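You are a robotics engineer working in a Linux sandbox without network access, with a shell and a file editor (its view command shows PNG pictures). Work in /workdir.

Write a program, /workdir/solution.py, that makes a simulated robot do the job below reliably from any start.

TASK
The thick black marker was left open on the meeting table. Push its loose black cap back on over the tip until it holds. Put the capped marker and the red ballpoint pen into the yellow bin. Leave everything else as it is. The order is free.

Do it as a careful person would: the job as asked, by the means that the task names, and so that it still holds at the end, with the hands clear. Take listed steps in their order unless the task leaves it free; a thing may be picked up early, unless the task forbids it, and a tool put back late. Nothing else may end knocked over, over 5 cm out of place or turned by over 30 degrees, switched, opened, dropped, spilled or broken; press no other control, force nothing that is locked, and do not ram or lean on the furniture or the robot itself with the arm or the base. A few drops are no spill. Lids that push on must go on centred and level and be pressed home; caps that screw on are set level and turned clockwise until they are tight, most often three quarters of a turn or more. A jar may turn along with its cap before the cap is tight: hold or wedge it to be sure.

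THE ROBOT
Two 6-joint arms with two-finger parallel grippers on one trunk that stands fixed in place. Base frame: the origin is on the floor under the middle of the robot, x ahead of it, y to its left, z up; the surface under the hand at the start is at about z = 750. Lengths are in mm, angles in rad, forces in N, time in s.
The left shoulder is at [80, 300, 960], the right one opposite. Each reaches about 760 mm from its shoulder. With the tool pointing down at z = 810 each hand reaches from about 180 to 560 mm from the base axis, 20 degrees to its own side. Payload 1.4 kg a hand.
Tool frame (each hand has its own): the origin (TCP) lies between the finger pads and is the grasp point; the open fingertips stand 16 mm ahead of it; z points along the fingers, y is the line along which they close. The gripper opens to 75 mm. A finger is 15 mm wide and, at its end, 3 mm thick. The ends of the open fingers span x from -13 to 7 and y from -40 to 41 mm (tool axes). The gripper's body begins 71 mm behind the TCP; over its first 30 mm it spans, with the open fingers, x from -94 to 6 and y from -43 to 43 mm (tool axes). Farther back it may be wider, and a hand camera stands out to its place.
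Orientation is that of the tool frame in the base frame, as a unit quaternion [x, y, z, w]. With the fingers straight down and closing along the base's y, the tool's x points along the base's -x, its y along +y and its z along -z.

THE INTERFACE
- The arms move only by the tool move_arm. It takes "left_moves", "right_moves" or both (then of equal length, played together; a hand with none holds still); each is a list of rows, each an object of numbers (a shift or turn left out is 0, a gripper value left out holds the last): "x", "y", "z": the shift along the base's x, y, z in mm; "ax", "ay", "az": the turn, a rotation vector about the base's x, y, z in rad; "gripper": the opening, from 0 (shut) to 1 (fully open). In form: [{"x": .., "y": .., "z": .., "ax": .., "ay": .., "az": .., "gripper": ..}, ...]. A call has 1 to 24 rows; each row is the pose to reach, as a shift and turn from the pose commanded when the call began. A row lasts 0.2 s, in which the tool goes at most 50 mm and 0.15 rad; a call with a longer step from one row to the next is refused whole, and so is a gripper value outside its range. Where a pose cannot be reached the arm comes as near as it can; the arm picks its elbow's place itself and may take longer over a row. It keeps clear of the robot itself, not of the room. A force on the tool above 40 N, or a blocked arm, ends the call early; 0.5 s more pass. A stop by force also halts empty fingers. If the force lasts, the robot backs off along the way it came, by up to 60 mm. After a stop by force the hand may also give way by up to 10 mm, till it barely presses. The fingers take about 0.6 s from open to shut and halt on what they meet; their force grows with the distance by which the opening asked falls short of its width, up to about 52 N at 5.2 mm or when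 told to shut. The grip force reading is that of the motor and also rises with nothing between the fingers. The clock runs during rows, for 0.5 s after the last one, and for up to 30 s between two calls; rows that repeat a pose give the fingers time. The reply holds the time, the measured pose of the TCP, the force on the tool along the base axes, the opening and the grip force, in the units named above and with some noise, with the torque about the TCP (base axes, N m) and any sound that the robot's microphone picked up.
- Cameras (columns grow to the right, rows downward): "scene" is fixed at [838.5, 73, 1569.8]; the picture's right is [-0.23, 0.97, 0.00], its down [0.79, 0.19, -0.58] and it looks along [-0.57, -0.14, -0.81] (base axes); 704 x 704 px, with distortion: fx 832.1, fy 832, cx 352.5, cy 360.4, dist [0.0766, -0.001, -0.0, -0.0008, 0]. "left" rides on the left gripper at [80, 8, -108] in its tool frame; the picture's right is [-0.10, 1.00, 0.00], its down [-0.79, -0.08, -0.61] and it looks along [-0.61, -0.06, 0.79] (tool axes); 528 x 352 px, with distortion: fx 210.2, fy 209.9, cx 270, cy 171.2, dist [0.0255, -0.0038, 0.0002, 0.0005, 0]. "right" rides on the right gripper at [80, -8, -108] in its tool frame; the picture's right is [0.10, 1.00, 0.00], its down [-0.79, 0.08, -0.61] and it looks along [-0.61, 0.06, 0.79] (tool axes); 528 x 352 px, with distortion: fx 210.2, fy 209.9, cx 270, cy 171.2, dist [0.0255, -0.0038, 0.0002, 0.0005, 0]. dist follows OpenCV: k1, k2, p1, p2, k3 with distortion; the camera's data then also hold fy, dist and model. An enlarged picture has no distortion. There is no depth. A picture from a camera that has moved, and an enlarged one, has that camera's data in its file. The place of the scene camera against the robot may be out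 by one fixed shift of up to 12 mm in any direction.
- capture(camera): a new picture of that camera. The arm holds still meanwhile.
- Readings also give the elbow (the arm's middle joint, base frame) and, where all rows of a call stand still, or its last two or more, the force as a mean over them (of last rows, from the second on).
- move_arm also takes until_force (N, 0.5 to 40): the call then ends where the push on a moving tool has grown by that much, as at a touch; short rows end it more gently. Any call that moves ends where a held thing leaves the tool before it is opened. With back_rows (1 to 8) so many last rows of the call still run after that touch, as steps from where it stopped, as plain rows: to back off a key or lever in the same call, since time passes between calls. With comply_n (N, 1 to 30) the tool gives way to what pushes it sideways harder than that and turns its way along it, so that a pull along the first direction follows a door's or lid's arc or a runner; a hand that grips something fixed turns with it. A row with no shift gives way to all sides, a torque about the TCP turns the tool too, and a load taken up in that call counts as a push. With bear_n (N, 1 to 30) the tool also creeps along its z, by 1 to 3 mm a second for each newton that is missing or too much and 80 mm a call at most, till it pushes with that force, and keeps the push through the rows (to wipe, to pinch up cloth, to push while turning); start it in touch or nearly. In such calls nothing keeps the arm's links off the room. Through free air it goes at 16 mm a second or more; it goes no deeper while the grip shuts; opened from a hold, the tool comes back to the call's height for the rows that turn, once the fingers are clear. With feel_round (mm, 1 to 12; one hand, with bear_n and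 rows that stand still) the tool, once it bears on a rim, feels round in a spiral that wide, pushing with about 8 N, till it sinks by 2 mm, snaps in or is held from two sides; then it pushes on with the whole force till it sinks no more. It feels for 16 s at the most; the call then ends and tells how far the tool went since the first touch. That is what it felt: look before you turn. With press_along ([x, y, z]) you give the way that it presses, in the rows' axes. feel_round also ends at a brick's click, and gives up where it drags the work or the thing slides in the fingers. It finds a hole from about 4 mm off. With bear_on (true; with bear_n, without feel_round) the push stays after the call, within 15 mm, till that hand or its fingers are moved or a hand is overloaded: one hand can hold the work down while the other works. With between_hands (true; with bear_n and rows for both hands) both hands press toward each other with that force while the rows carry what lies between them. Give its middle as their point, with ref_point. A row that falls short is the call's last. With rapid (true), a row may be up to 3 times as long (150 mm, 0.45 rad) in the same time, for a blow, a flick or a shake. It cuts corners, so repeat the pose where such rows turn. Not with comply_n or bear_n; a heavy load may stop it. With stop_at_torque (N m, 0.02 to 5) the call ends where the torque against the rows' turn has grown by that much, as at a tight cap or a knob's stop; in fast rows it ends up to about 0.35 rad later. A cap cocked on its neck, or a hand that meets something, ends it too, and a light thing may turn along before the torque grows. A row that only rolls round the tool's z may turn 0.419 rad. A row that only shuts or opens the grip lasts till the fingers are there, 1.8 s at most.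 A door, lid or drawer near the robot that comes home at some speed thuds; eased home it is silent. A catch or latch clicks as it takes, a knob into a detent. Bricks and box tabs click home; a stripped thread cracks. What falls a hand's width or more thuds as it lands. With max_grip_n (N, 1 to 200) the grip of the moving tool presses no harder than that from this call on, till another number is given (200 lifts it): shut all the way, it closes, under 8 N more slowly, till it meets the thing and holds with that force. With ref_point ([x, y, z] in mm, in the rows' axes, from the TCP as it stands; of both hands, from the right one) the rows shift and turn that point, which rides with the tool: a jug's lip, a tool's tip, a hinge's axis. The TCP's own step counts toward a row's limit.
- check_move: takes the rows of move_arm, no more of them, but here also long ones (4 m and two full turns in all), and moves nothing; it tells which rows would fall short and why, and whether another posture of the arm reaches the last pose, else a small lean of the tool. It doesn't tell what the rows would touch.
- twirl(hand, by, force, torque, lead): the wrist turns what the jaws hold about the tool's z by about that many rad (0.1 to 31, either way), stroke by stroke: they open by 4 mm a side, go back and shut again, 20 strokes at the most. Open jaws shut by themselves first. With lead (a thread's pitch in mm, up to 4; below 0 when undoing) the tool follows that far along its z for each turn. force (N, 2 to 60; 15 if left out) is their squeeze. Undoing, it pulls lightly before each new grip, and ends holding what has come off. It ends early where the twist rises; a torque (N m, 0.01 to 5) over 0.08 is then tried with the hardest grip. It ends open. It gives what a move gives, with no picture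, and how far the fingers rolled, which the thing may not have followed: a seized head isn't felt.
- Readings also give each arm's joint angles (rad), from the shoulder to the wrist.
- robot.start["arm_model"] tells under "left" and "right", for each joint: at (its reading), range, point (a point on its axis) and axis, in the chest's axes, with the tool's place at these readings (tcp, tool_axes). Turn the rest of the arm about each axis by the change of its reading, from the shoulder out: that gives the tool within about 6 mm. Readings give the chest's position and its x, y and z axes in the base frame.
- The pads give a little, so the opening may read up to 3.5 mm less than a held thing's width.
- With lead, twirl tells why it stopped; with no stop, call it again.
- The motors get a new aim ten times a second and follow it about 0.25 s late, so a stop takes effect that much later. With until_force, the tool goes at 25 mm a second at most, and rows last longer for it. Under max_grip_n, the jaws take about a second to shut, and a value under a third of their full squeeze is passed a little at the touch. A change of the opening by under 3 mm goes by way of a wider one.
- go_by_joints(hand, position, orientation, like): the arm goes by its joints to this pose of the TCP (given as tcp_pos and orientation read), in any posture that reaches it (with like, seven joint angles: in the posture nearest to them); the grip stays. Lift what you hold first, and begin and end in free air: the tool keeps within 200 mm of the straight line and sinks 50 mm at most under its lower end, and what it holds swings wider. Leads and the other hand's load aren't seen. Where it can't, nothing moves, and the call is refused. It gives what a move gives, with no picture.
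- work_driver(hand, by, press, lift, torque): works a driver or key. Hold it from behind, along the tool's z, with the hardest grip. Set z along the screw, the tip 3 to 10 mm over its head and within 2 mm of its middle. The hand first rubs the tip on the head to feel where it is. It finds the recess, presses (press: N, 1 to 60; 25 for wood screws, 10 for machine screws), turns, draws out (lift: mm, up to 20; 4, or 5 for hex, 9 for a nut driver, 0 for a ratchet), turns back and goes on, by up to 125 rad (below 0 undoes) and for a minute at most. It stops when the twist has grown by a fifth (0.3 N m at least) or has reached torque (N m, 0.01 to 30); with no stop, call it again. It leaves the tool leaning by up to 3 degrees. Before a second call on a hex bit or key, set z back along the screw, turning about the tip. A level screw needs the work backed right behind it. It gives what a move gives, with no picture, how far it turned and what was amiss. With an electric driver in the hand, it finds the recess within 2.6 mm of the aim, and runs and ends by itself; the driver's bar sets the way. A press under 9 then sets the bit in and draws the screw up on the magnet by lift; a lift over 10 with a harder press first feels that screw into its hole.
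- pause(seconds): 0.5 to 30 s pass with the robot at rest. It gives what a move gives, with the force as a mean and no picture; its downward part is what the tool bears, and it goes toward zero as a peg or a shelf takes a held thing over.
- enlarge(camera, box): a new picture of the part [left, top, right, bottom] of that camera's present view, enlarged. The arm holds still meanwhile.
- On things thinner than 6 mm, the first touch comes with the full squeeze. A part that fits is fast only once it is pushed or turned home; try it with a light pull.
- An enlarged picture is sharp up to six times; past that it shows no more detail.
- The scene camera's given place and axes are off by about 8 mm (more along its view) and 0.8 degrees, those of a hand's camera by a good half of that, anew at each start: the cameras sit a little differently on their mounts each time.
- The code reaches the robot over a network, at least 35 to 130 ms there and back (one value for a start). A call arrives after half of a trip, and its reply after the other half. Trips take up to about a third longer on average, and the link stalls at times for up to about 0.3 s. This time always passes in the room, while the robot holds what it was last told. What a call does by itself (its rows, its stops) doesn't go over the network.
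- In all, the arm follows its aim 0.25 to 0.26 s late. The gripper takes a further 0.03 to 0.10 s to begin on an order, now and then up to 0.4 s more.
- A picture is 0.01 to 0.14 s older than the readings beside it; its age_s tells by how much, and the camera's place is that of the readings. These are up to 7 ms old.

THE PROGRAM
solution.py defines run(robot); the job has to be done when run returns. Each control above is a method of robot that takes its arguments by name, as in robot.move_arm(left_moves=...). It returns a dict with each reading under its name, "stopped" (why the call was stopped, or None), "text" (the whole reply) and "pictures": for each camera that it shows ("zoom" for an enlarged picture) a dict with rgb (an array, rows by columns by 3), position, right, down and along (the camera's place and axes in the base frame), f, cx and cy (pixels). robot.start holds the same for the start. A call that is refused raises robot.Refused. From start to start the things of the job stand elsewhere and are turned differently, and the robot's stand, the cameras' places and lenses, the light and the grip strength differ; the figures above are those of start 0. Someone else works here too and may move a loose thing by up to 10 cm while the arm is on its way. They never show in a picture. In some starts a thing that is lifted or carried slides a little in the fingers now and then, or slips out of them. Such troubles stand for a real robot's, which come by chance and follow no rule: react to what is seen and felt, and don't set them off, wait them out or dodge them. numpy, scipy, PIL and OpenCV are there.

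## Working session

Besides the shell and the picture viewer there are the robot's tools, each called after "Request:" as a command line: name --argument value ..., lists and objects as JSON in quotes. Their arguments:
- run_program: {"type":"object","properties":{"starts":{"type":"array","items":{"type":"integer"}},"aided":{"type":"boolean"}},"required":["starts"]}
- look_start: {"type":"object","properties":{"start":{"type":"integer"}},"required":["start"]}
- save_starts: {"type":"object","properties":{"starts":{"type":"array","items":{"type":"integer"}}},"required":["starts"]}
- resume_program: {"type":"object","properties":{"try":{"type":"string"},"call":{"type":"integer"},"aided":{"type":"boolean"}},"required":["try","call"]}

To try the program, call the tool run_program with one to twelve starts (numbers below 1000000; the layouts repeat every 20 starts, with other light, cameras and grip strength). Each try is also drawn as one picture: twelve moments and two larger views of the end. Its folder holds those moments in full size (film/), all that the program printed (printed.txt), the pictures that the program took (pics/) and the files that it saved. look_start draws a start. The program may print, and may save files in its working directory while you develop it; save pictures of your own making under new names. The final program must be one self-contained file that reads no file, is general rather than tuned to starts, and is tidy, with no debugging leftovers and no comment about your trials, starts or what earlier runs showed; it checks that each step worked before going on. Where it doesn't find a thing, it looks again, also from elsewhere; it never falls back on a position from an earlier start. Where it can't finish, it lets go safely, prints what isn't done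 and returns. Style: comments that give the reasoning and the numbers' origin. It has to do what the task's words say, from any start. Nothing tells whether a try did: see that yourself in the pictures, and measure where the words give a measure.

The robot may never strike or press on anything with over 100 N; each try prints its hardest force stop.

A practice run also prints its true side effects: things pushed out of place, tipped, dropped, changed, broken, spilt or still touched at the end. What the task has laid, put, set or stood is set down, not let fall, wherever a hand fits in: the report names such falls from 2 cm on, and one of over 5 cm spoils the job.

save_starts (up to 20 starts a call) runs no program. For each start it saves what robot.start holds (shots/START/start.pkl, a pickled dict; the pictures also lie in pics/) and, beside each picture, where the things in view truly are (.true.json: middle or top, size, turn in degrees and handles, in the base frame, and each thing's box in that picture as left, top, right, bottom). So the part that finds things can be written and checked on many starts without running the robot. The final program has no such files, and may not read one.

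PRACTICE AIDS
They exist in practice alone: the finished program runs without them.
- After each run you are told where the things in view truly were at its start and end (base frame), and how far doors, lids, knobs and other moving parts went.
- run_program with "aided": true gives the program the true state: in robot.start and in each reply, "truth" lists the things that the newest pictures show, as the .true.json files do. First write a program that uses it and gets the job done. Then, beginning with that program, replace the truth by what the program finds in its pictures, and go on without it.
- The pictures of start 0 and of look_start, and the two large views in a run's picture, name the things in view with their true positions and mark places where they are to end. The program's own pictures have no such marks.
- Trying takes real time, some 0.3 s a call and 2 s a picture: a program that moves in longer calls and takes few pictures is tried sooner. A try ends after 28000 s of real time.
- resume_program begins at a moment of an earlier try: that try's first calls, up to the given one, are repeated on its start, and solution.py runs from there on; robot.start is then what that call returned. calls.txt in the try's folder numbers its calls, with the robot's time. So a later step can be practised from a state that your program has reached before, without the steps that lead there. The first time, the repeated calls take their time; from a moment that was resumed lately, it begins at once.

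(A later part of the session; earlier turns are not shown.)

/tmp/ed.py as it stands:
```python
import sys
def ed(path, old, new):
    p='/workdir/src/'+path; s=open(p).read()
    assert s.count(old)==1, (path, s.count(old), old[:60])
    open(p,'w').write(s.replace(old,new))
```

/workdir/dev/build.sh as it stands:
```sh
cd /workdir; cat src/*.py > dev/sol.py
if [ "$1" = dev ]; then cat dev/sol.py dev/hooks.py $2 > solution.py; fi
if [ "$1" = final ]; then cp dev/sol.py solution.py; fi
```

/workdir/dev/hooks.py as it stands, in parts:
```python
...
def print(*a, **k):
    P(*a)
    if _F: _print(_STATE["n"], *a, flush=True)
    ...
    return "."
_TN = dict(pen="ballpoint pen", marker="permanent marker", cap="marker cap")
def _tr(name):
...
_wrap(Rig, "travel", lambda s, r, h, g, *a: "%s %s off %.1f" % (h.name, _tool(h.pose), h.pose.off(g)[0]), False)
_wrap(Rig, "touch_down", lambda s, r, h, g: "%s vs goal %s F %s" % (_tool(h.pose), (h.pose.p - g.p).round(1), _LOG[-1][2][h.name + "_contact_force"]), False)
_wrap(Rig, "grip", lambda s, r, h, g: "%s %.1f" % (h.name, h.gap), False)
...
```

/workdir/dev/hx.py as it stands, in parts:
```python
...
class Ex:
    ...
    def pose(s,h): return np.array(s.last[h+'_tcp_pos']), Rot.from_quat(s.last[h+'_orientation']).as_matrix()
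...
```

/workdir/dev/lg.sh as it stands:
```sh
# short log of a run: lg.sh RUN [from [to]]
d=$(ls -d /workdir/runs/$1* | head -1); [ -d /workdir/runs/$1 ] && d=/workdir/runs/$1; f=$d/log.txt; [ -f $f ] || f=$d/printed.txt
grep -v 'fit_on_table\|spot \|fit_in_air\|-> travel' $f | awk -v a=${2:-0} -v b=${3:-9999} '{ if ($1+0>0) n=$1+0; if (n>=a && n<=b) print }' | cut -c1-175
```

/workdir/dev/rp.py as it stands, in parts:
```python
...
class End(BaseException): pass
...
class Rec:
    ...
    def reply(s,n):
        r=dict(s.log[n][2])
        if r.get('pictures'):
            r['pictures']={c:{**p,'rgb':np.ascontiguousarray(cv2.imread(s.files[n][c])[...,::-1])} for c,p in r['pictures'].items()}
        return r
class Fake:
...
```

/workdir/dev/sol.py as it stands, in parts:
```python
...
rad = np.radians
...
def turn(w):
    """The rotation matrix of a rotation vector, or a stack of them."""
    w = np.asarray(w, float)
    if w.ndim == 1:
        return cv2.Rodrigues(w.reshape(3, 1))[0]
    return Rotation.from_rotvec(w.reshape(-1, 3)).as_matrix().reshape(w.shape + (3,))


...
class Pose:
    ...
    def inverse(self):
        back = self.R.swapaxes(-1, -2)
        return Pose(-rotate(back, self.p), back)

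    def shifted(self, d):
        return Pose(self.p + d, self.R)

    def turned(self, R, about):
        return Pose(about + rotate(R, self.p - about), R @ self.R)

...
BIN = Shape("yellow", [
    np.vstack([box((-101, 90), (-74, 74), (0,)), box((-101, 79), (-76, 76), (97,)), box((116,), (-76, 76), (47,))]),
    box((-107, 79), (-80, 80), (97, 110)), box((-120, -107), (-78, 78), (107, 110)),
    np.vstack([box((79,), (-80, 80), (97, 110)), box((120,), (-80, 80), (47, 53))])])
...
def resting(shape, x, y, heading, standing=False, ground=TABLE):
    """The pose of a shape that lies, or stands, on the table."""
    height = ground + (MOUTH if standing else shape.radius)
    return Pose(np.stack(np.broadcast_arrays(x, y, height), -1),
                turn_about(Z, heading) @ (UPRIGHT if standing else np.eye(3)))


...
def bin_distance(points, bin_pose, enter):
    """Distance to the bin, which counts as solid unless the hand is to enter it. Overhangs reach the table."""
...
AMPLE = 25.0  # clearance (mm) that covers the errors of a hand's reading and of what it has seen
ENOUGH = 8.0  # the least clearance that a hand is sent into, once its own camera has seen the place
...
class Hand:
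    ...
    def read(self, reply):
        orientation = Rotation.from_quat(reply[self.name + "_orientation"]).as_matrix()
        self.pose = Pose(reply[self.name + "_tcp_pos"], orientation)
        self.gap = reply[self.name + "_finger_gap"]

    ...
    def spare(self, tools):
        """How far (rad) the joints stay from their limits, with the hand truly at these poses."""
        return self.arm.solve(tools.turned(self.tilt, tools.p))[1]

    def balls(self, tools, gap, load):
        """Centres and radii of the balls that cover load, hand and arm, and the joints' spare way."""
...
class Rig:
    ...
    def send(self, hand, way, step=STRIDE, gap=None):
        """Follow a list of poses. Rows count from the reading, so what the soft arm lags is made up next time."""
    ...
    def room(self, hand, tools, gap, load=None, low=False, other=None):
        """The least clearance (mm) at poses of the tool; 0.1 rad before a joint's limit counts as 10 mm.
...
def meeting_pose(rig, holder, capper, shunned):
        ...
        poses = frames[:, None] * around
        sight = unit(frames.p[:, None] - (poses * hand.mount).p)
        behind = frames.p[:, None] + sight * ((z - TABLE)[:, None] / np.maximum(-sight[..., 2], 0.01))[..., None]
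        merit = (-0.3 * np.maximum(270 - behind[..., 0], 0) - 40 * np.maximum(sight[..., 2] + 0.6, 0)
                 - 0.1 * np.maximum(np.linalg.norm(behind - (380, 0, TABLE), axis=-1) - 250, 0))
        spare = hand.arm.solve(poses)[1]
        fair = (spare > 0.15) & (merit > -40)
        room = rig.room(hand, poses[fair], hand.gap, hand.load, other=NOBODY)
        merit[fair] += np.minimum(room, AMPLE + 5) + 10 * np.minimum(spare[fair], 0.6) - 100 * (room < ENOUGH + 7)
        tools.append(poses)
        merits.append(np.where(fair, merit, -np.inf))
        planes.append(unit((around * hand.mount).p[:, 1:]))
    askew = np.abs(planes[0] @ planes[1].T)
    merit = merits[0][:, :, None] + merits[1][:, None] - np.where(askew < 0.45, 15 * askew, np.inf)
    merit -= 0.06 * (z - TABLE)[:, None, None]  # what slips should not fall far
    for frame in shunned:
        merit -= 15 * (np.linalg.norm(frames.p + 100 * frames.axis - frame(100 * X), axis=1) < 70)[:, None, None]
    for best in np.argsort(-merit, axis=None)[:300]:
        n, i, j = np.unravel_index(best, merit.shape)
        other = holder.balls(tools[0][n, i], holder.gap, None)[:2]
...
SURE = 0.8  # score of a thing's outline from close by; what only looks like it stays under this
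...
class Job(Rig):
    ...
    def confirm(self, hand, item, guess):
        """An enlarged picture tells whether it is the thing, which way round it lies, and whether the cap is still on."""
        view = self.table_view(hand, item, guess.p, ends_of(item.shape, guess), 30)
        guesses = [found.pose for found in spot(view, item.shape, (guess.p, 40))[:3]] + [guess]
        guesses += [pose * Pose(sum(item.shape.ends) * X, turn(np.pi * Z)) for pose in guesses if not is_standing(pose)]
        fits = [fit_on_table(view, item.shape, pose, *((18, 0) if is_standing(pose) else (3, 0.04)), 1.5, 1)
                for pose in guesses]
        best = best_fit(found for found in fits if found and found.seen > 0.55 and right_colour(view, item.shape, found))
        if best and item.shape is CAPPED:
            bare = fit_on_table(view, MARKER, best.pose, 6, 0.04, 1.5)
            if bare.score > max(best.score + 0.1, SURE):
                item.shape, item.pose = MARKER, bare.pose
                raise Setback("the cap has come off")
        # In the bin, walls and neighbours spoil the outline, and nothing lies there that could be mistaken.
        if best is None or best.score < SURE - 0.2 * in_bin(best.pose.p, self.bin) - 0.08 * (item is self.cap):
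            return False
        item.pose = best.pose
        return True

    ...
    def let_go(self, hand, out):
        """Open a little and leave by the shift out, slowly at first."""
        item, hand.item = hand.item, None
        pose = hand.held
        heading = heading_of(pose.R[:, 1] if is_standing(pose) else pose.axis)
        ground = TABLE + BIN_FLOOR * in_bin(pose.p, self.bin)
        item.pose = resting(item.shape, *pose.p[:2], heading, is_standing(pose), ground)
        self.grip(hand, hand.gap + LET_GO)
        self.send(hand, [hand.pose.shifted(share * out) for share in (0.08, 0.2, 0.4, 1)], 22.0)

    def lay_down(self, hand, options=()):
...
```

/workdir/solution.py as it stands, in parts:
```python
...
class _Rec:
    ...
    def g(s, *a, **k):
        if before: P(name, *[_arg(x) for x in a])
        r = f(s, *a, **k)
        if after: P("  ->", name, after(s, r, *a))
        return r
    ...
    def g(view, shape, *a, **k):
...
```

```bash
cd /workdir && bash dev/lg.sh 016_start17 20 37; bash dev/lg.sh 016_start19 22 35; bash dev/lg.sh 016_start30 72 108; cat dev/t26.py
```

```text
 20   35.6   -> check_grasp right True grasp [-11.2 -0.1 19.1] hd179 el21 held [368.3 -125.1 814.7] hd19 el3 TRUE [369.0, -135.0, 807.0] yaw -71.0 tilt 90
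 20   35.6 put_away pen
 20   35.6    place_in_bin right [-9.7 26.8 13.9] hd-177 el1 room 19.9
 23   40.6   -> check_grasp right True grasp [-11.3 -0.1 19.9] hd179 el21 held [444.5 23.0 889.0] hd7 el1 TRUE [447.0, 11.0, 885.0] yaw -82.0 tilt 91
 24   40.6   -> measure_bin True [504.3 41.2 751.4] hd-174 el0 tilt [ 2.2 -2.6  0. ] TRUE [509.0, 26.0, 805.0] yaw -174.0 tilt 0
 24   40.6 put_away pen
 24   40.6    place_in_bin right [-6.7 -29.3 13.7] hd-174 el-1 room 20.0
 27   44.6   -> check_grasp right True grasp [-11.7 0.1 20.7] hd179 el21 held [466.3 33.2 901.0] hd11 el1 TRUE [466.0, 23.0, 891.0] yaw -84.0 tilt 91
 28   44.6   -> measure_bin True [508.0 36.5 759.3] hd-174 el0 tilt [ 3.1 -2.7  0. ] TRUE [509.0, 26.0, 805.0] yaw -174.0 tilt 0
 33   53.1   -> touch_down [499.3 63.5 786.1] hd-175 lean28 vs goal [ 4.5  4.  -2.2] F [1.5, -0.6, 3.6]
 33   53.1 let_go right [-42. -41. 135.]
 34   54.3   -> grip right 23.4
 35   56.9   -> let_go [450.3 20.1 905.2] hd-175 lean27
 35   56.9 put_away pen
 35   56.9 find pen
 36   56.9   -> confirm True [525.7 75.8 761.6] hd12 el0 TRUE [513.0, 53.0, 761.0] yaw -78.0 tilt 90
 36   56.9 put_cap_on
 36   56.9 find marker
 22   38.0   -> check_grasp right True grasp [-13.2 -0.3 16.7] hd-179 el13 held [366.2 -125.5 808.3] hd17 el1 TRUE [369.0, -134.0, 804.0] yaw -72.0 tilt 91
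 22   38.0 put_away pen
 22   38.0    place_in_bin right [-7.6 29.6 14.1] hd179 el0 room 20.1
 25   43.1   -> check_grasp right True grasp [-13.3 -0.2 17.4] hd-179 el13 held [492.7 26.3 897.9] hd91 el1 TRUE [495.0, 16.0, 891.0] yaw -1.0 tilt 94
 26   43.1   -> measure_bin True [490.3 65.9 755.3] hd-87 el0 tilt [ 4.2 -0.5  0. ] TRUE [492.0, 53.0, 805.0] yaw -86.0 tilt 0
 31   52.4   -> touch_down [517.3 58.9 781.2] hd-82 lean24 vs goal [ 1.   1.2 -1.3] F [0.3, 0.4, 4.2]
 31   52.4 let_go right [-38. -37. 135.]
 32   53.6   -> grip right 22.8
 33   55.9   -> let_go [473.2 14.5 897.5] hd-83 lean22
 33   55.9 put_away pen
 33   55.9 find pen
 34   55.9   -> confirm True [518.9 75.8 763.8] hd89 el0 TRUE [517.0, 61.0, 761.0] yaw 2.0 tilt 90
 34   55.9 put_cap_on
 34   55.9 find marker
 73  123.3   -> check_grasp right True grasp [-0.5 2.5 13.4] hd-1 el65 held [346.4 11.8 825.0] hd-95 el-86 TRUE [352.0, 2.0, 827.0] yaw -89.0 tilt 2
 73  123.3 put_cap_on
 78  140.3   -> check_grasp left True grasp [-18.7 0.1 8.1] hd0 el26 held [349.6 119.1 890.7] hd-72 el20 TRUE [362.0, 125.0, 896.0] yaw -140.0 tilt 73
 79  140.3   -> sight None gap 62.8 miss 24.8 angle 0.4 ahead 0.0 offset [-4.6 17.5 17.2] [0. 0. 0.]
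 82  143.2   -> measure True gap 19.2 miss 3.3 angle 10.4 ahead 0.0 offset [-4.4 14.4 21.6] [-0.2 10.2  3.8]
 86  146.9   -> measure True gap 1.3 miss 2.1 angle 0.6 ahead 0.0 offset [-0.1 13.4 20.4] [-0.2 10.6  4.4]
 91  151.1   -> measure True gap 5.2 miss 1.0 angle 0.4 ahead 0.0 offset [-1.5 13.5 20.4] [-0.2 10.2  4.1]
 95  155.0   -> measure True gap -17.0 miss 0.6 angle 0.7 ahead 0.0 offset [-1.7 13.9 18.2] [-0.2 10.6  4.3]
 97  158.2   -> advance None gap -24.6 miss 2.2 angle 0.2 ahead 1.3 offset [-1.7 13.9 18.2] [-0.2 10.6  4.3]
 98  159.4   -> advance None gap -30.8 miss 3.0 angle 0.1 ahead 1.1 offset [-1.7 13.9 18.2] [-0.2 10.6  4.3]
 99  160.9   -> advance None gap -33.4 miss 3.1 angle 0.3 ahead 4.5 offset [-1.7 13.9 18.2] [-0.2 10.6  4.3]
100  162.3   -> advance None gap -34.2 miss 3.6 angle 0.2 ahead 9.6 offset [-1.7 13.9 18.2] [-0.2 10.6  4.3]
101  163.7    !! move_arm None ['heard: snap']
101  163.7   -> advance None gap -35.6 miss 3.7 angle 0.5 ahead 14.3 offset [-1.7 13.9 18.2] [-0.2 10.6  4.3]
102  166.0   -> advance None gap -31.8 miss 1.6 angle 0.5 ahead -2.2 offset [-1.7 13.9 18.2] [-0.2 10.6  4.3]
102  166.0   -> holds True gap -31.8 miss 1.6 angle 0.5 ahead -2.2 offset [-1.7 13.9 18.2] [-0.2 10.6  4.3]
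103  167.2   -> grip right 45.0
106  173.8   -> check_grasp left True grasp [-17.4 0.2 6.9] hd1 el26 held [350.3 120.0 891.4] hd-72 el20 TRUE [362.0, 125.0, 895.0] yaw -140.0 tilt 74
106  173.8 put_away marker
106  173.8    place_in_bin left [-37.8 -37.2 16.2] hd24 el0 room -0.0
106  173.8 lay_down left .
import sys,glob; sys.path.insert(0,'/workdir/dev')
from rp import *
rows=[]
for d in sorted(sum([glob.glob(f'/workdir/runs/{p}*') for p in sys.argv[1:]],[])):
    run=os.path.basename(d); r=Rec(run); last=r.log[0][2]; b=None
    for n,(name,kw,o) in enumerate(r.log):
        tr=[t for t in o.get('truth',[]) if t['name']=='parts bin']
        if name=='move_arm':
            h='left' if kw.get('left_moves') else 'right'; R=kw[h+'_moves'][-1]
            if 'x' in R and 'bear_n' not in kw:
                ask=np.array([R['x'],R['y'],R['z']]); got=np.array(o[h+'_tcp_pos'])-last[h+'_tcp_pos']
                rows.append((o[h+'_joint angles'][3],np.linalg.norm(got-ask),np.linalg.norm(ask),(got-ask)[2]))
            if tr and b and np.linalg.norm(np.subtract(tr[0]['centre'],b['centre']))>2.5:
                print(run,n,h,'bin',np.subtract(tr[0]['centre'],b['centre'])[:2],tr[0]['yaw']-b['yaw'],'ask',{k:round(v) for k,v in R.items() if k in 'xyz'},'bear' if 'bear_n' in kw else '', 'grip' if 'gripper' in R else '','z',o[h+'_tcp_pos'][2],'elbow %.2f'%o[h+'_joint angles'][3])
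        if tr: b=tr[0]
        if 'left_tcp_pos' in o: last=o
a=np.array(rows)
for lo,hi in((0,.35),(.35,.45),(.45,.55),(.55,.7),(.7,.9),(.9,1.3),(1.3,3)):
    k=(a[:,0]>=lo)&(a[:,0]<hi)
    if k.any(): print(lo,hi,k.sum(),'err pct',np.percentile(a[k,1],[50,75,90,100]).round(1),'dz',np.percentile(a[k,3],[5,50,95]).round(1))
```

View /workdir/runs/016_start17/film.png

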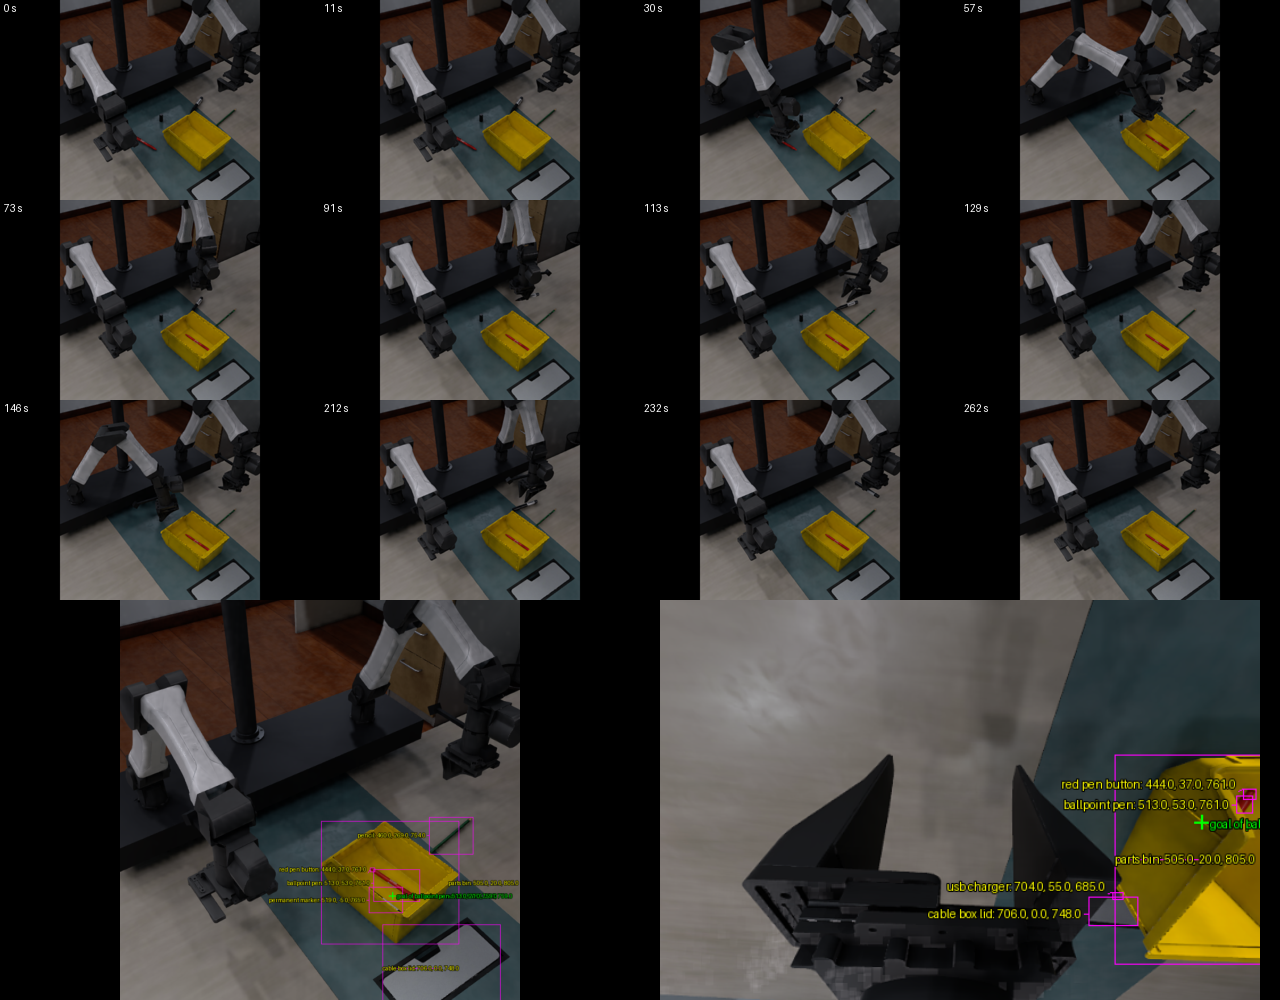

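```bash
cd /workdir/dev && cat > t31.py <<'EOF'
from dv import *
import rp,sys
def show(run,ns,h,name,tilt):
    r=rp.Rec(run); hand=Hand(h,r.reply(0))
    for n in ns:
        nm,kw,o=r.log[n]; hand.read(o); T={t['name']:t for t in o.get('truth',[]) if t['centre'][1]<560}
        b=T.get('parts bin'); it=T.get(name)
        if not b: print(n,nm,'no truth'); continue
        B=resting(BIN,b['centre'][0],b['centre'][1],rad(b['yaw']))
        print(n,nm,'tcp',hand.pose.p.round(1),'gap',hand.gap,'bin',b['centre'],b['yaw'],'item',it and (it['centre'],it['yaw'],it['tilt']),'F',o[h+'_contact_force'])
        P=hand.pose.turned(turn(-rad(np.array(tilt))),hand.pose.p).shifted(off)
        c,rr,_=hand.balls(P,hand.gap,None); d=bin_distance(c,B,True)-rr
        for k in np.argsort(d)[:3]: print('      ',k,P.inverse()(c[k]).round(),'in bin',B.inverse()(c[k]).round(),'%.1f'%d[k])
off=np.array([0,-10,-10]); show('016_start17',range(28,37),'right','ballpoint pen',[3.1,-2.7,0])
off=np.array([2,-10,-7]); show('016_start19',range(26,35),'right','ballpoint pen',[4.2,-0.5,0])
EOF
python3 t31.py; ls ../runs/016_start17/film ../runs/016_start19/film; sed -n 28,40p ../runs/016_start17/calls.txt | cut -c1-200
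```

```text
../runs/016_start17/film:
00_0s.png
01_11s.png
02_30s.png
03_57s.png
04_73s.png
05_91s.png
06_113s.png
07_129s.png
08_146s.png
09_212s.png
10_232s.png
11_262s.png

../runs/016_start19/film:
00_0s.png
01_16s.png
02_32s.png
03_49s.png
04_63s.png
05_86s.png
06_100s.png
07_122s.png
08_140s.png
09_169s.png
10_214s.png
11_248s.png
28 45.6 s capture
29 46.7 s move_arm
30 47.8 s move_arm
31 49.4 s move_arm
32 51.0 s move_arm
33 53.1 s move_arm
34 54.3 s move_arm
35 56.9 s move_arm
36 56.9 s enlarge
37 61.4 s move_arm
38 61.5 s capture
39 61.6 s capture
40 66.1 s move_armTraceback (most recent call last):
  File "/workdir/dev/t31.py", line 14, in <module>
    off=np.array([0,-10,-10]); show('016_start17',range(28,37),'right','ballpoint pen',[3.1,-2.7,0])
                               ~~~~^^^^^^^^^^^^^^^^^^^^^^^^^^^^^^^^^^^^^^^^^^^^^^^^^^^^^^^^^^^^^^^^^
  File "/workdir/dev/t31.py", line 6, in show
    nm,kw,o=r.log[n]; hand.read(o); T={t['name']:t for t in o.get('truth',[]) if t['centre'][1]<560}
                      ~~~~~~~~~^^^
  File "/workdir/dev/sol.py", line 794, in read
    orientation = Rotation.from_quat(reply[self.name + "_orientation"]).as_matrix()
                                     ~~~~~^^^^^^^^^^^^^^^^^^^^^^^^^^^^
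KeyError: 'right_orientation'
```

```bash
cd /workdir/dev && sed -i "s/nm,kw,o=r.log\[n\]; hand.read(o);/nm,kw,o=r.log[n]\n        if nm!='move_arm': continue\n        hand.read(o);/" t31.py && python3 t31.py; python3 - <<'EOF'
import rp
r=rp.Rec('016_start17')
for n in (33,34,35):
    print(n,[{k:round(v,2) for k,v in x.items()} for x in r.log[n][1]['right_moves']]); print(r.log[n][2]['text'][:900])
EOF
```

```text
29 move_arm tcp [450.6  15.6 919.4] gap 9.3 bin [509.0, 26.0, 805.0] -174.0 item ([467.0, 14.0, 895.0], -91.0, 93) F [-3.1, -2.4, -1.6]
       4 [ 2. -8.  0.] in bin [ 62.  22. 157.] 48.9
       6 [-17.  -7.   0.] in bin [ 44.  21. 163.] 51.7
       2 [-9. -6. 14.] in bin [ 47.  17. 147.] 53.8
30 move_arm tcp [452.2  18.6 922.3] gap 9.3 bin [509.0, 26.0, 805.0] -174.0 item ([469.0, 16.0, 897.0], -89.0, 92) F [4.3, 2.9, 0.6]
       4 [ 2. -8.  0.] in bin [ 60.  19. 160.] 51.7
       6 [-17.  -7.   0.] in bin [ 42.  18. 166.] 54.7
       2 [-9. -6. 15.] in bin [ 45.  14. 150.] 56.7
31 move_arm tcp [475.4  38.4 860.2] gap 9.3 bin [509.0, 26.0, 805.0] -174.0 item ([494.0, 33.0, 836.0], -87.0, 92) F [-8.8, -6.4, -0.2]
       20 [  0. -30. -62.] in bin [ 51.  38. 150.] 32.7
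       16 [  0. -23. -45.] in bin [ 46.  27. 136.] 37.7
       22 [-30. -17. -45.] in bin [ 18.  22. 147.] 44.1
32 move_arm tcp [496.7  60.8 799.3] gap 9.3 bin [509.0, 26.0, 805.0] -174.0 item ([515.0, 55.0, 775.0], -86.0, 92) F [-4.3, -2.8, 0.3]
       48 [  3.  40. -74.] in bin [ 39. -46. 115.] 22.6
       41 [ -4.  33. -81.] in bin [ 34. -38. 122.] 24.2
       37 [-24.  33. -81.] in bin [ 16. -38. 129.] 24.3
33 move_arm tcp [499.3  63.5 786.1] gap 9.3 bin [509.0, 26.0, 805.0] -174.0 item ([518.0, 58.0, 762.0], -83.0, 91) F [1.5, -0.6, 3.6]
       55 [  87.   -8. -117.] in bin [127.   8. 101.] 16.1
       48 [  3.  40. -74.] in bin [ 37. -48. 102.] 20.7
       44 [-91.  40. -74.] in bin [-51. -47. 134.] 21.6
34 move_arm tcp [501.8  68.3 788.3] gap 23.4 bin [513.0, 25.0, 805.0] -174.0 item ([521.0, 58.0, 761.0], -79.0, 90) F [3.4, 2.2, 3.5]
       21 [  0.  37. -62.] in bin [ 32. -53.  93.] 12.0
       17 [  0.  30. -45.] in bin [ 26. -51.  76.] 14.2
       48 [  3.  40. -74.] in bin [ 39. -53. 104.] 16.0
35 move_arm tcp [450.3  20.1 905.2] gap 23.4 bin [505.0, 20.0, 805.0] -172.0 item ([513.0, 53.0, 761.0], -78.0, 90) F [1.9, 2.2, -0.8]
       8 [  0. -17. -15.] in bin [ 60.  22. 155.] 45.1
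       12 [  0. -23. -30.] in bin [ 64.  31. 168.] 51.5
       10 [-28. -15. -15.] in bin [ 33.  21. 165.] 51.5
27 move_arm tcp [476.9  20.6 912.4] gap 9.3 bin [492.0, 53.0, 805.0] -86.0 item ([482.0, 29.0, 892.0], 3.0, 91) F [2.0, 1.6, -0.3]
       5 [ 2.  8. -0.] in bin [ 43. -23. 153.] 47.2
       7 [-17.   7.   0.] in bin [ 25. -23. 157.] 47.3
       9 [  0.  10. -15.] in bin [ 45. -29. 167.] 51.8
28 move_arm tcp [478.1  20.1 917.9] gap 9.3 bin [492.0, 53.0, 805.0] -86.0 item ([483.0, 30.0, 897.0], 4.0, 90) F [4.7, 4.7, 0.6]
       5 [ 2.  8. -0.] in bin [ 44. -22. 158.] 48.4
       7 [-17.   7.   0.] in bin [ 25. -22. 163.] 51.5
       3 [-9.  6. 14.] in bin [ 30. -17. 148.] 53.4
29 move_arm tcp [497.8  42.1 856.8] gap 9.3 bin [492.0, 53.0, 805.0] -86.0 item ([504.0, 50.0, 837.0], 6.0, 89) F [2.1, 1.8, 1.0]
       21 [  0.  30. -62.] in bin [ 37. -40. 148.] 30.8
       17 [  0.  23. -45.] in bin [ 33. -29. 134.] 36.4
       23 [-30.  17. -45.] in bin [  4. -25. 144.] 41.3
30 move_arm tcp [515.6  57.6 790.5] gap 9.3 bin [492.0, 53.0, 805.0] -86.0 item ([522.0, 65.0, 771.0], 4.0, 90) F [-11.8, -10.2, 0.9]
       55 [  87.   -8. -117.] in bin [119.   5. 125.] 23.2
       46 [  3. -40. -74.] in bin [ 28.  43. 113.] 25.5
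       38 [ -4. -33. -81.] in bin [ 23.  35. 119.] 27.5
31 move_arm tcp [517.3  58.9 781.2] gap 9.3 bin [492.0, 53.0, 805.0] -86.0 item ([523.0, 66.0, 762.0], 4.0, 90) F [0.3, 0.4, 4.2]
       55 [  87.   -8. -117.] in bin [118.   6. 116.] 16.8
       46 [  3. -40. -74.] in bin [ 27.  45. 104.] 24.1
       38 [ -4. -33. -81.] in bin [ 22.  36. 110.] 26.1
32 move_arm tcp [523.1  60.4 783.6] gap 22.8 bin [492.0, 54.0, 805.0] -86.0 item ([524.0, 67.0, 761.0], 4.0, 90) F [0.3, 0.4, 2.3]
       20 [  0. -36. -62.] in bin [22. 49. 95.] 16.4
       55 [  87.   -8. -117.] in bin [118.   9. 117.] 17.8
       16 [ -0. -29. -45.] in bin [17. 47. 77.] 17.9
33 move_arm tcp [473.2  14.5 897.5] gap 22.9 bin [484.0, 48.0, 805.0] -87.0 item ([517.0, 61.0, 761.0], 2.0, 90) F [1.5, 2.4, -1.3]
       9 [  0.  16. -15.] in bin [ 46. -31. 150.] 36.2
       11 [-28.  14. -15.] in bin [ 19. -30. 157.] 43.7
       7 [-17.  13.   0.] in bin [ 26. -25. 141.] 45.5
33 [{'z': 0}, {'z': 0}, {'z': 0}, {'z': 0}, {'z': 0}, {'z': 0}, {'z': 0}, {'z': 0}]
time: 53.1
left_tcp_pos: [393.6, 300.3, 887.0]
left_orientation: [0.0, 1.0, 0.004, -0.005]
left_contact_force: [3.4, -0.4, -1.2]
left_mean force: [2.4, -0.64, -0.15]
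left_moment: [0.0, 0.02, 0.02]
left_finger_gap: 74.6
left_gripper_force: 0.0
left_joint angles: [0.003, 0.463, 0.0, 1.628, 1.063, 1.578, 0.003]
left_elbow: [197.2, 302.4, 1194.7]
right_tcp_pos: [499.3, 63.5, 786.1]
right_orientation: [-0.067, 0.966, 0.16, 0.189]
right_contact_force: [1.5, -0.6, 3.6]
right_mean force: [-2.58, -2.52, 2.91]
right_moment: [-0.09, 0.1, 0.01]
right_finger_gap: 9.3
right_gripper_force: 52.6
right_joint angles: [0.635, 1.052, 0.0, 1.068, 0.525, 1.506, 0.513]
right_elbow: [262.0, -153.3, 1092.6]
right joints allow a turn about the tool's z of: [1.571, -2.618]
chest position: [0.2, 0.0, 959.8]
chest axes: [[1.0, 0.0, 0.0001], [0.0, 1.0, 0.0], [-0.0001, 0.0, 1.0]]
34 [{'gripper': 0.31}, {'gripper': 0.31}]
time: 54.3
left_tcp_pos: [393.6, 300.3, 887.0]
left_orientation: [0.0, 1.0, 0.004, -0.005]
left_contact_force: [2.8, -0.5, 0.1]
left_mean force: [2.87, -0.19, -0.31]
left_moment: [-0.01, 0.0, -0.01]
left_finger_gap: 74.6
left_gripper_force: 0.1
left_joint angles: [0.003, 0.463, 0.0, 1.628, 1.063, 1.578, 0.003]
left_elbow: [197.2, 302.4, 1194.7]
right_tcp_pos: [501.8, 68.3, 788.3]
right_orientation: [-0.068, 0.964, 0.168, 0.197]
right_contact_force: [3.4, 2.2, 3.5]
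right_mean force: [2.99, 1.76, 3.83]
right_moment: [-0.11, 0.13, 0.06]
right_finger_gap: 23.4
right_gripper_force: 0.0
right_joint angles: [0.637, 1.051, 0.0, 1.068, 0.503, 1.501, 0.515]
right_elbow: [259.2, -155.1, 1090.1]
right joints allow a turn about the tool's z of: [1.571, -2.618]
chest position: [0.1, 0.0, 959.8]
chest axes: [[1.0, 0.0, 0.0001], [0.0, 1.0, 0.0], [-0.0001, 0.0, 1.0]]
35 [{'x': -5.6, 'y': -5.7, 'z': 16.92, 'ax': -0.0, 'ay': 0.0, 'az': -0.0}, {'x': -11.32, 'y': -12.24, 'z': 32.49, 'ax': -0.0, 'ay': 0.01, 'az': -0.0}, {'x': -15.23, 'y': -17.07, 'z': 45.85, 'ax': -0.0, 'ay': 0.01, 'az': -0.0}, {'x': -19.23, 'y': -21.8, 'z': 59.2, 'ax': -0.0, 'ay': 0.01, 'az': 0.0}, {'x': -24.6, 'y': -26.75, 'z': 75.23, 'ax': -0.0, 'ay': 0.01, 'az': 0.0}, {'x': -29.95, 'y': -31.7, 'z': 91.26, 'ax': -0.0, 'ay': 0.01, 'az': 0.0}, {'x': -35.31, 'y': -36.6, 'z': 107.3, 'ax': -0.0, 'ay': 0.01, 'az': 0.01}, {'x': -40.67, 'y': -41.44, 'z': 123.36, 'ax': -0.0, 'ay': 0.01, 'az': 0.01}, {'x': -45.79, 'y': -46.11, 'z': 139.8, 'ax': -0.0, 'ay': 0.01, 'az': 0.01}, {'x': -45.79, 'y': -46.11, 'z': 139.8, 'ax': -0.0, 'ay': 0.01, 'az': 0.01}]
time: 56.9
left_tcp_pos: [393.5, 300.4, 887.0]
left_orientation: [0.0, 1.0, 0.004, -0.005]
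left_contact_force: [2.3, -0.3, 0.7]
left_moment: [-0.03, 0.0, 0.05]
left_finger_gap: 74.6
left_gripper_force: 0.1
left_joint angles: [0.002, 0.461, 0.0, 1.628, 1.063, 1.578, 0.003]
left_elbow: [197.2, 302.4, 1194.7]
right_tcp_pos: [450.3, 20.1, 905.2]
right_orientation: [-0.067, 0.969, 0.154, 0.179]
right_contact_force: [1.9, 2.2, -0.8]
right_moment: [0.03, -0.02, -0.02]
right_finger_gap: 23.4
right_gripper_force: 0.0
right_joint angles: [0.621, 0.651, 0.0, 1.299, 0.719, 1.497, 0.501]
right_elbow: [205.3, -195.6, 1169.4]
right joints allow a turn about the tool's z of: [1.571, -2.618]
chest position: [0.2, 0.0, 959.8]
chest axes: [[1.0, 0.0, 0.0], [0.0, 1.0, 0.0], [0.0, 0.0, 1.0]]
```

```bash
cd /workdir/dev && sed -i '$d' t31.py && sed -i '$d' t31.py && cat > t32.py <<'EOF'
from t31 import *
import t31
t31.off=np.array([0,0,0]); show('016_start30',[77,80,83,97,101,102,103,104,105],'right','marker cap',[0,0,0])
EOF
python3 t32.py
```

```text
77 move_arm tcp [387.7 -24.8 948.9] gap 19.2 bin [557.0, -6.0, 805.0] -4.0 item ([386.0, -18.0, 940.0], -179.0, 65) F [0.2, 0.2, 1.1]
       18 [-58. -14. -42.] in bin [-128.  -90.  187.] 73.6
       24 [-88. -17. -62.] in bin [-104. -118.  182.] 75.1
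       14 [-40. -13. -28.] in bin [-142.  -72.  188.] 76.7
80 move_arm tcp [398.   24.6 940.5] gap 19.2 bin [557.0, -6.0, 805.0] -4.0 item ([397.0, 31.0, 931.0], -179.0, 65) F [-4.9, -2.9, 0.0]
       42 [-91. -40. -74.] in bin [-108.  -89.  163.] 51.2
       28 [-84. -33. -81.] in bin [-110.  -90.  175.] 56.1
       24 [-88. -17. -62.] in bin [-97. -68. 174.] 57.5
83 move_arm tcp [398.3  35.5 928.2] gap 19.2 bin [557.0, -6.0, 805.0] -4.0 item ([394.0, 45.0, 920.0], -170.0, 73) F [-4.9, -0.3, 0.9]
       42 [-91. -40. -74.] in bin [-101.  -69.  135.] 21.8
       28 [-84. -33. -81.] in bin [-102.  -71.  147.] 26.8
       43 [-91. -40. -88.] in bin [-99. -81. 141.] 28.5
97 move_arm tcp [385.5  59.3 922. ] gap 19.2 bin [557.0, -6.0, 805.0] -4.0 item ([383.0, 67.0, 913.0], -168.0, 74) F [2.8, -0.1, 0.8]
       42 [-91. -40. -74.] in bin [-114.  -44.  125.] 12.4
       28 [-84. -33. -81.] in bin [-115.  -46.  137.] 17.4
       43 [-91. -40. -88.] in bin [-112.  -56.  132.] 18.8
101 move_arm tcp [381.6  73.4 915.8] gap 19.2 bin [557.0, -6.0, 805.0] -4.0 item ([380.0, 80.0, 907.0], -168.0, 74) F [-0.1, -5.2, 2.5]
       42 [-91. -40. -74.] in bin [-120.  -31.  119.] 5.5
       28 [-84. -33. -81.] in bin [-121.  -32.  131.] 10.5
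       43 [-91. -40. -88.] in bin [-118.  -43.  125.] 11.8
102 move_arm tcp [383.3  68.2 916.1] gap 19.2 bin [557.0, -6.0, 805.0] -4.0 item ([379.0, 77.0, 907.0], -168.0, 74) F [-0.9, 1.9, 0.2]
       42 [-91. -40. -74.] in bin [-118.  -35.  119.] 5.7
       28 [-84. -33. -81.] in bin [-118.  -37.  131.] 10.7
       43 [-91. -40. -88.] in bin [-116.  -48.  125.] 12.0
103 move_arm tcp [385.4  70.1 925.5] gap 45.0 bin [557.0, -6.0, 805.0] -4.0 item ([381.0, 76.0, 910.0], -168.0, 74) F [2.6, 2.9, 0.6]
       42 [-91. -40. -74.] in bin [-113.  -31.  127.] 13.9
       24 [-88. -30. -62.] in bin [-112.  -15.  131.] 14.8
       28 [-84. -33. -81.] in bin [-114.  -33.  139.] 18.8
104 move_arm tcp [401.8  19.3 934.1] gap 45.1 bin [557.0, -13.0, 805.0] -1.0 item ([381.0, 76.0, 910.0], -168.0, 74) F [0.4, 0.6, -2.0]
       42 [-91. -40. -74.] in bin [-100.  -71.  138.] 24.7
       24 [-88. -30. -62.] in bin [-97. -55. 141.] 25.0
       28 [-84. -33. -81.] in bin [-100.  -73.  150.] 29.6
105 move_arm tcp [ 398.8 -298.7  888. ] gap 45.1 bin [557.0, -13.0, 805.0] -1.0 item ([380.0, 76.0, 909.0], -168.0, 74) F [-4.9, 1.3, -0.3]
       17 [ -0.  41. -45.] in bin [-155. -248.  183.] 179.9
       21 [  0.  48. -62.] in bin [-155. -242.  200.] 181.4
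       13 [  0.  34. -30.] in bin [-154. -255.  168.] 181.8
```

```bash
cd /workdir && cat > /tmp/e1.py <<'EOF'
import sys; sys.path.insert(0,'/tmp')
from ed import ed
ed('80_job.py','''        """Open a little and leave by the shift out, slowly at first."""''','''        """Open a little and leave by the shift out; straight up at first, or the fingertips drag the light bin."""''')
ed('80_job.py','''        self.send(hand, [hand.pose.shifted(share * out) for share in (0.08, 0.2, 0.4, 1)], 22.0)
''','''        self.send(hand, [hand.pose.shifted(d) for d in (4 * Z, 9 * Z, 14 * Z, 4 * Z + 0.25 * out, out)], 22.0)
''')
ed('80_job.py','''            if bare.score > max(best.score + 0.1, SURE):
''','''            if bare.score > max(best.score + 0.1, 0.92):  # only a cone that truly shows gets that score
''')
ed('60_plans.py','''        merit[fair] += np.minimum(room, AMPLE + 5) + 10 * np.minimum(spare[fair], 0.6) - 100 * (room < ENOUGH + 7)
''','''        merit[fair] += np.minimum(room, AMPLE + 5) + 10 * np.minimum(spare[fair], 0.6) - 100 * (room < ENOUGH + 7)
        if hand is capper:  # it has to make up for both hands' errors, which takes it up to 50 mm off the plan
            merit[fair] += 0.6 * np.minimum(room, 65)
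''')
EOF
python3 /tmp/e1.py; bash dev/build.sh; cd dev; cat > t33.py <<'EOF'
# replay up to the meeting and compare the planned meeting poses
import rp,sys,numpy as np,time
class Stop(BaseException): pass
import sol
for run in sys.argv[1:]:
    rec=rp.Rec(run); g={'__name__':'sol','_REPLAY':True}
    exec(compile(open(rec.dir+'/solution.py').read(),'sol','exec'),g); g['P']=lambda *a:None
    old=g['meeting_pose']
    def mp(rig,holder,capper,sh):
        for f in (old,sol.meeting_pose):
            fr,a,b=f(rig,holder,capper,sh)
            print(run,g['_d'](fr),'room holder %.0f capper %.0f'%(rig.room(holder,a,holder.gap,holder.load,other=sol.NOBODY),rig.room(capper,b,capper.gap,capper.load,other=sol.NOBODY)),g['_tool'](a),g['_tool'](b),flush=True)
        raise rp.End('')
    g['meeting_pose']=mp
    try: g['_run'](g['_Rec'](rp.Fake(rec)))
    except rp.End as e: pass
EOF
(python3 t33.py 016_start30 016_start15 016_start17 > /tmp/o0.txt 2>&1 & python3 t33.py 016_start19 016_start23 016_start34 > /tmp/o1.txt 2>&1; wait); cat /tmp/o0.txt /tmp/o1.txt
```

```text
016_start30 [370.0 60.0 915.0] hd-72 el19 room holder 31 capper 42 [363.3 116.3 907.7] hd-51 lean60 [373.2 29.3 928.5] hd153 lean54
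016_start30 [370.0 0.0 915.0] hd-89 el35 room holder 42 capper 78 [375.4 53.6 895.7] hd-72 lean64 [363.5 -27.0 934.0] hd145 lean48
016_start15 [290.0 120.0 915.0] hd-72 el35 room holder 39 capper 60 [279.5 170.3 895.8] hd-59 lean60 [291.6 90.9 936.5] hd155 lean45
016_start15 [330.0 120.0 915.0] hd-72 el35 room holder 52 capper 66 [319.5 170.3 895.8] hd-59 lean60 [331.6 90.9 936.5] hd155 lean45
016_start17 [330.0 60.0 915.0] hd-89 el35 room holder 48 capper 70 [334.7 111.2 895.9] hd-76 lean61 [321.8 36.2 933.2] hd151 lean51
016_start17 [330.0 60.0 915.0] hd-89 el35 room holder 48 capper 70 [334.7 111.2 895.9] hd-76 lean61 [321.8 36.2 933.2] hd151 lean51
016_start19 [290.0 120.0 880.0] hd-72 el35 room holder 26 capper 66 [279.4 170.7 859.4] hd-57 lean62 [292.4 91.1 900.1] hd164 lean48
016_start19 [290.0 120.0 880.0] hd-72 el35 room holder 26 capper 66 [279.4 170.7 859.4] hd-57 lean62 [292.4 91.1 900.1] hd164 lean48
016_start23 [370.0 60.0 880.0] hd-72 el19 room holder 35 capper 58 [362.0 116.8 871.6] hd-54 lean58 [376.2 27.6 895.2] hd148 lean52
016_start23 [370.0 0.0 915.0] hd-89 el35 room holder 42 capper 74 [374.6 53.9 894.2] hd-75 lean61 [365.5 -28.5 937.0] hd141 lean49
016_start34 [330.0 120.0 915.0] hd-72 el35 room holder 52 capper 62 [318.8 172.1 896.2] hd-60 lean60 [332.9 94.5 935.1] hd153 lean42
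016_start34 [370.0 120.0 915.0] hd-72 el35 room holder 51 capper 68 [358.8 172.1 896.2] hd-60 lean60 [372.9 94.5 935.1] hd153 lean42
```

```bash
cd /workdir && bash dev/build.sh dev; python3 -c "import solution"
```

```text
(no output)
```

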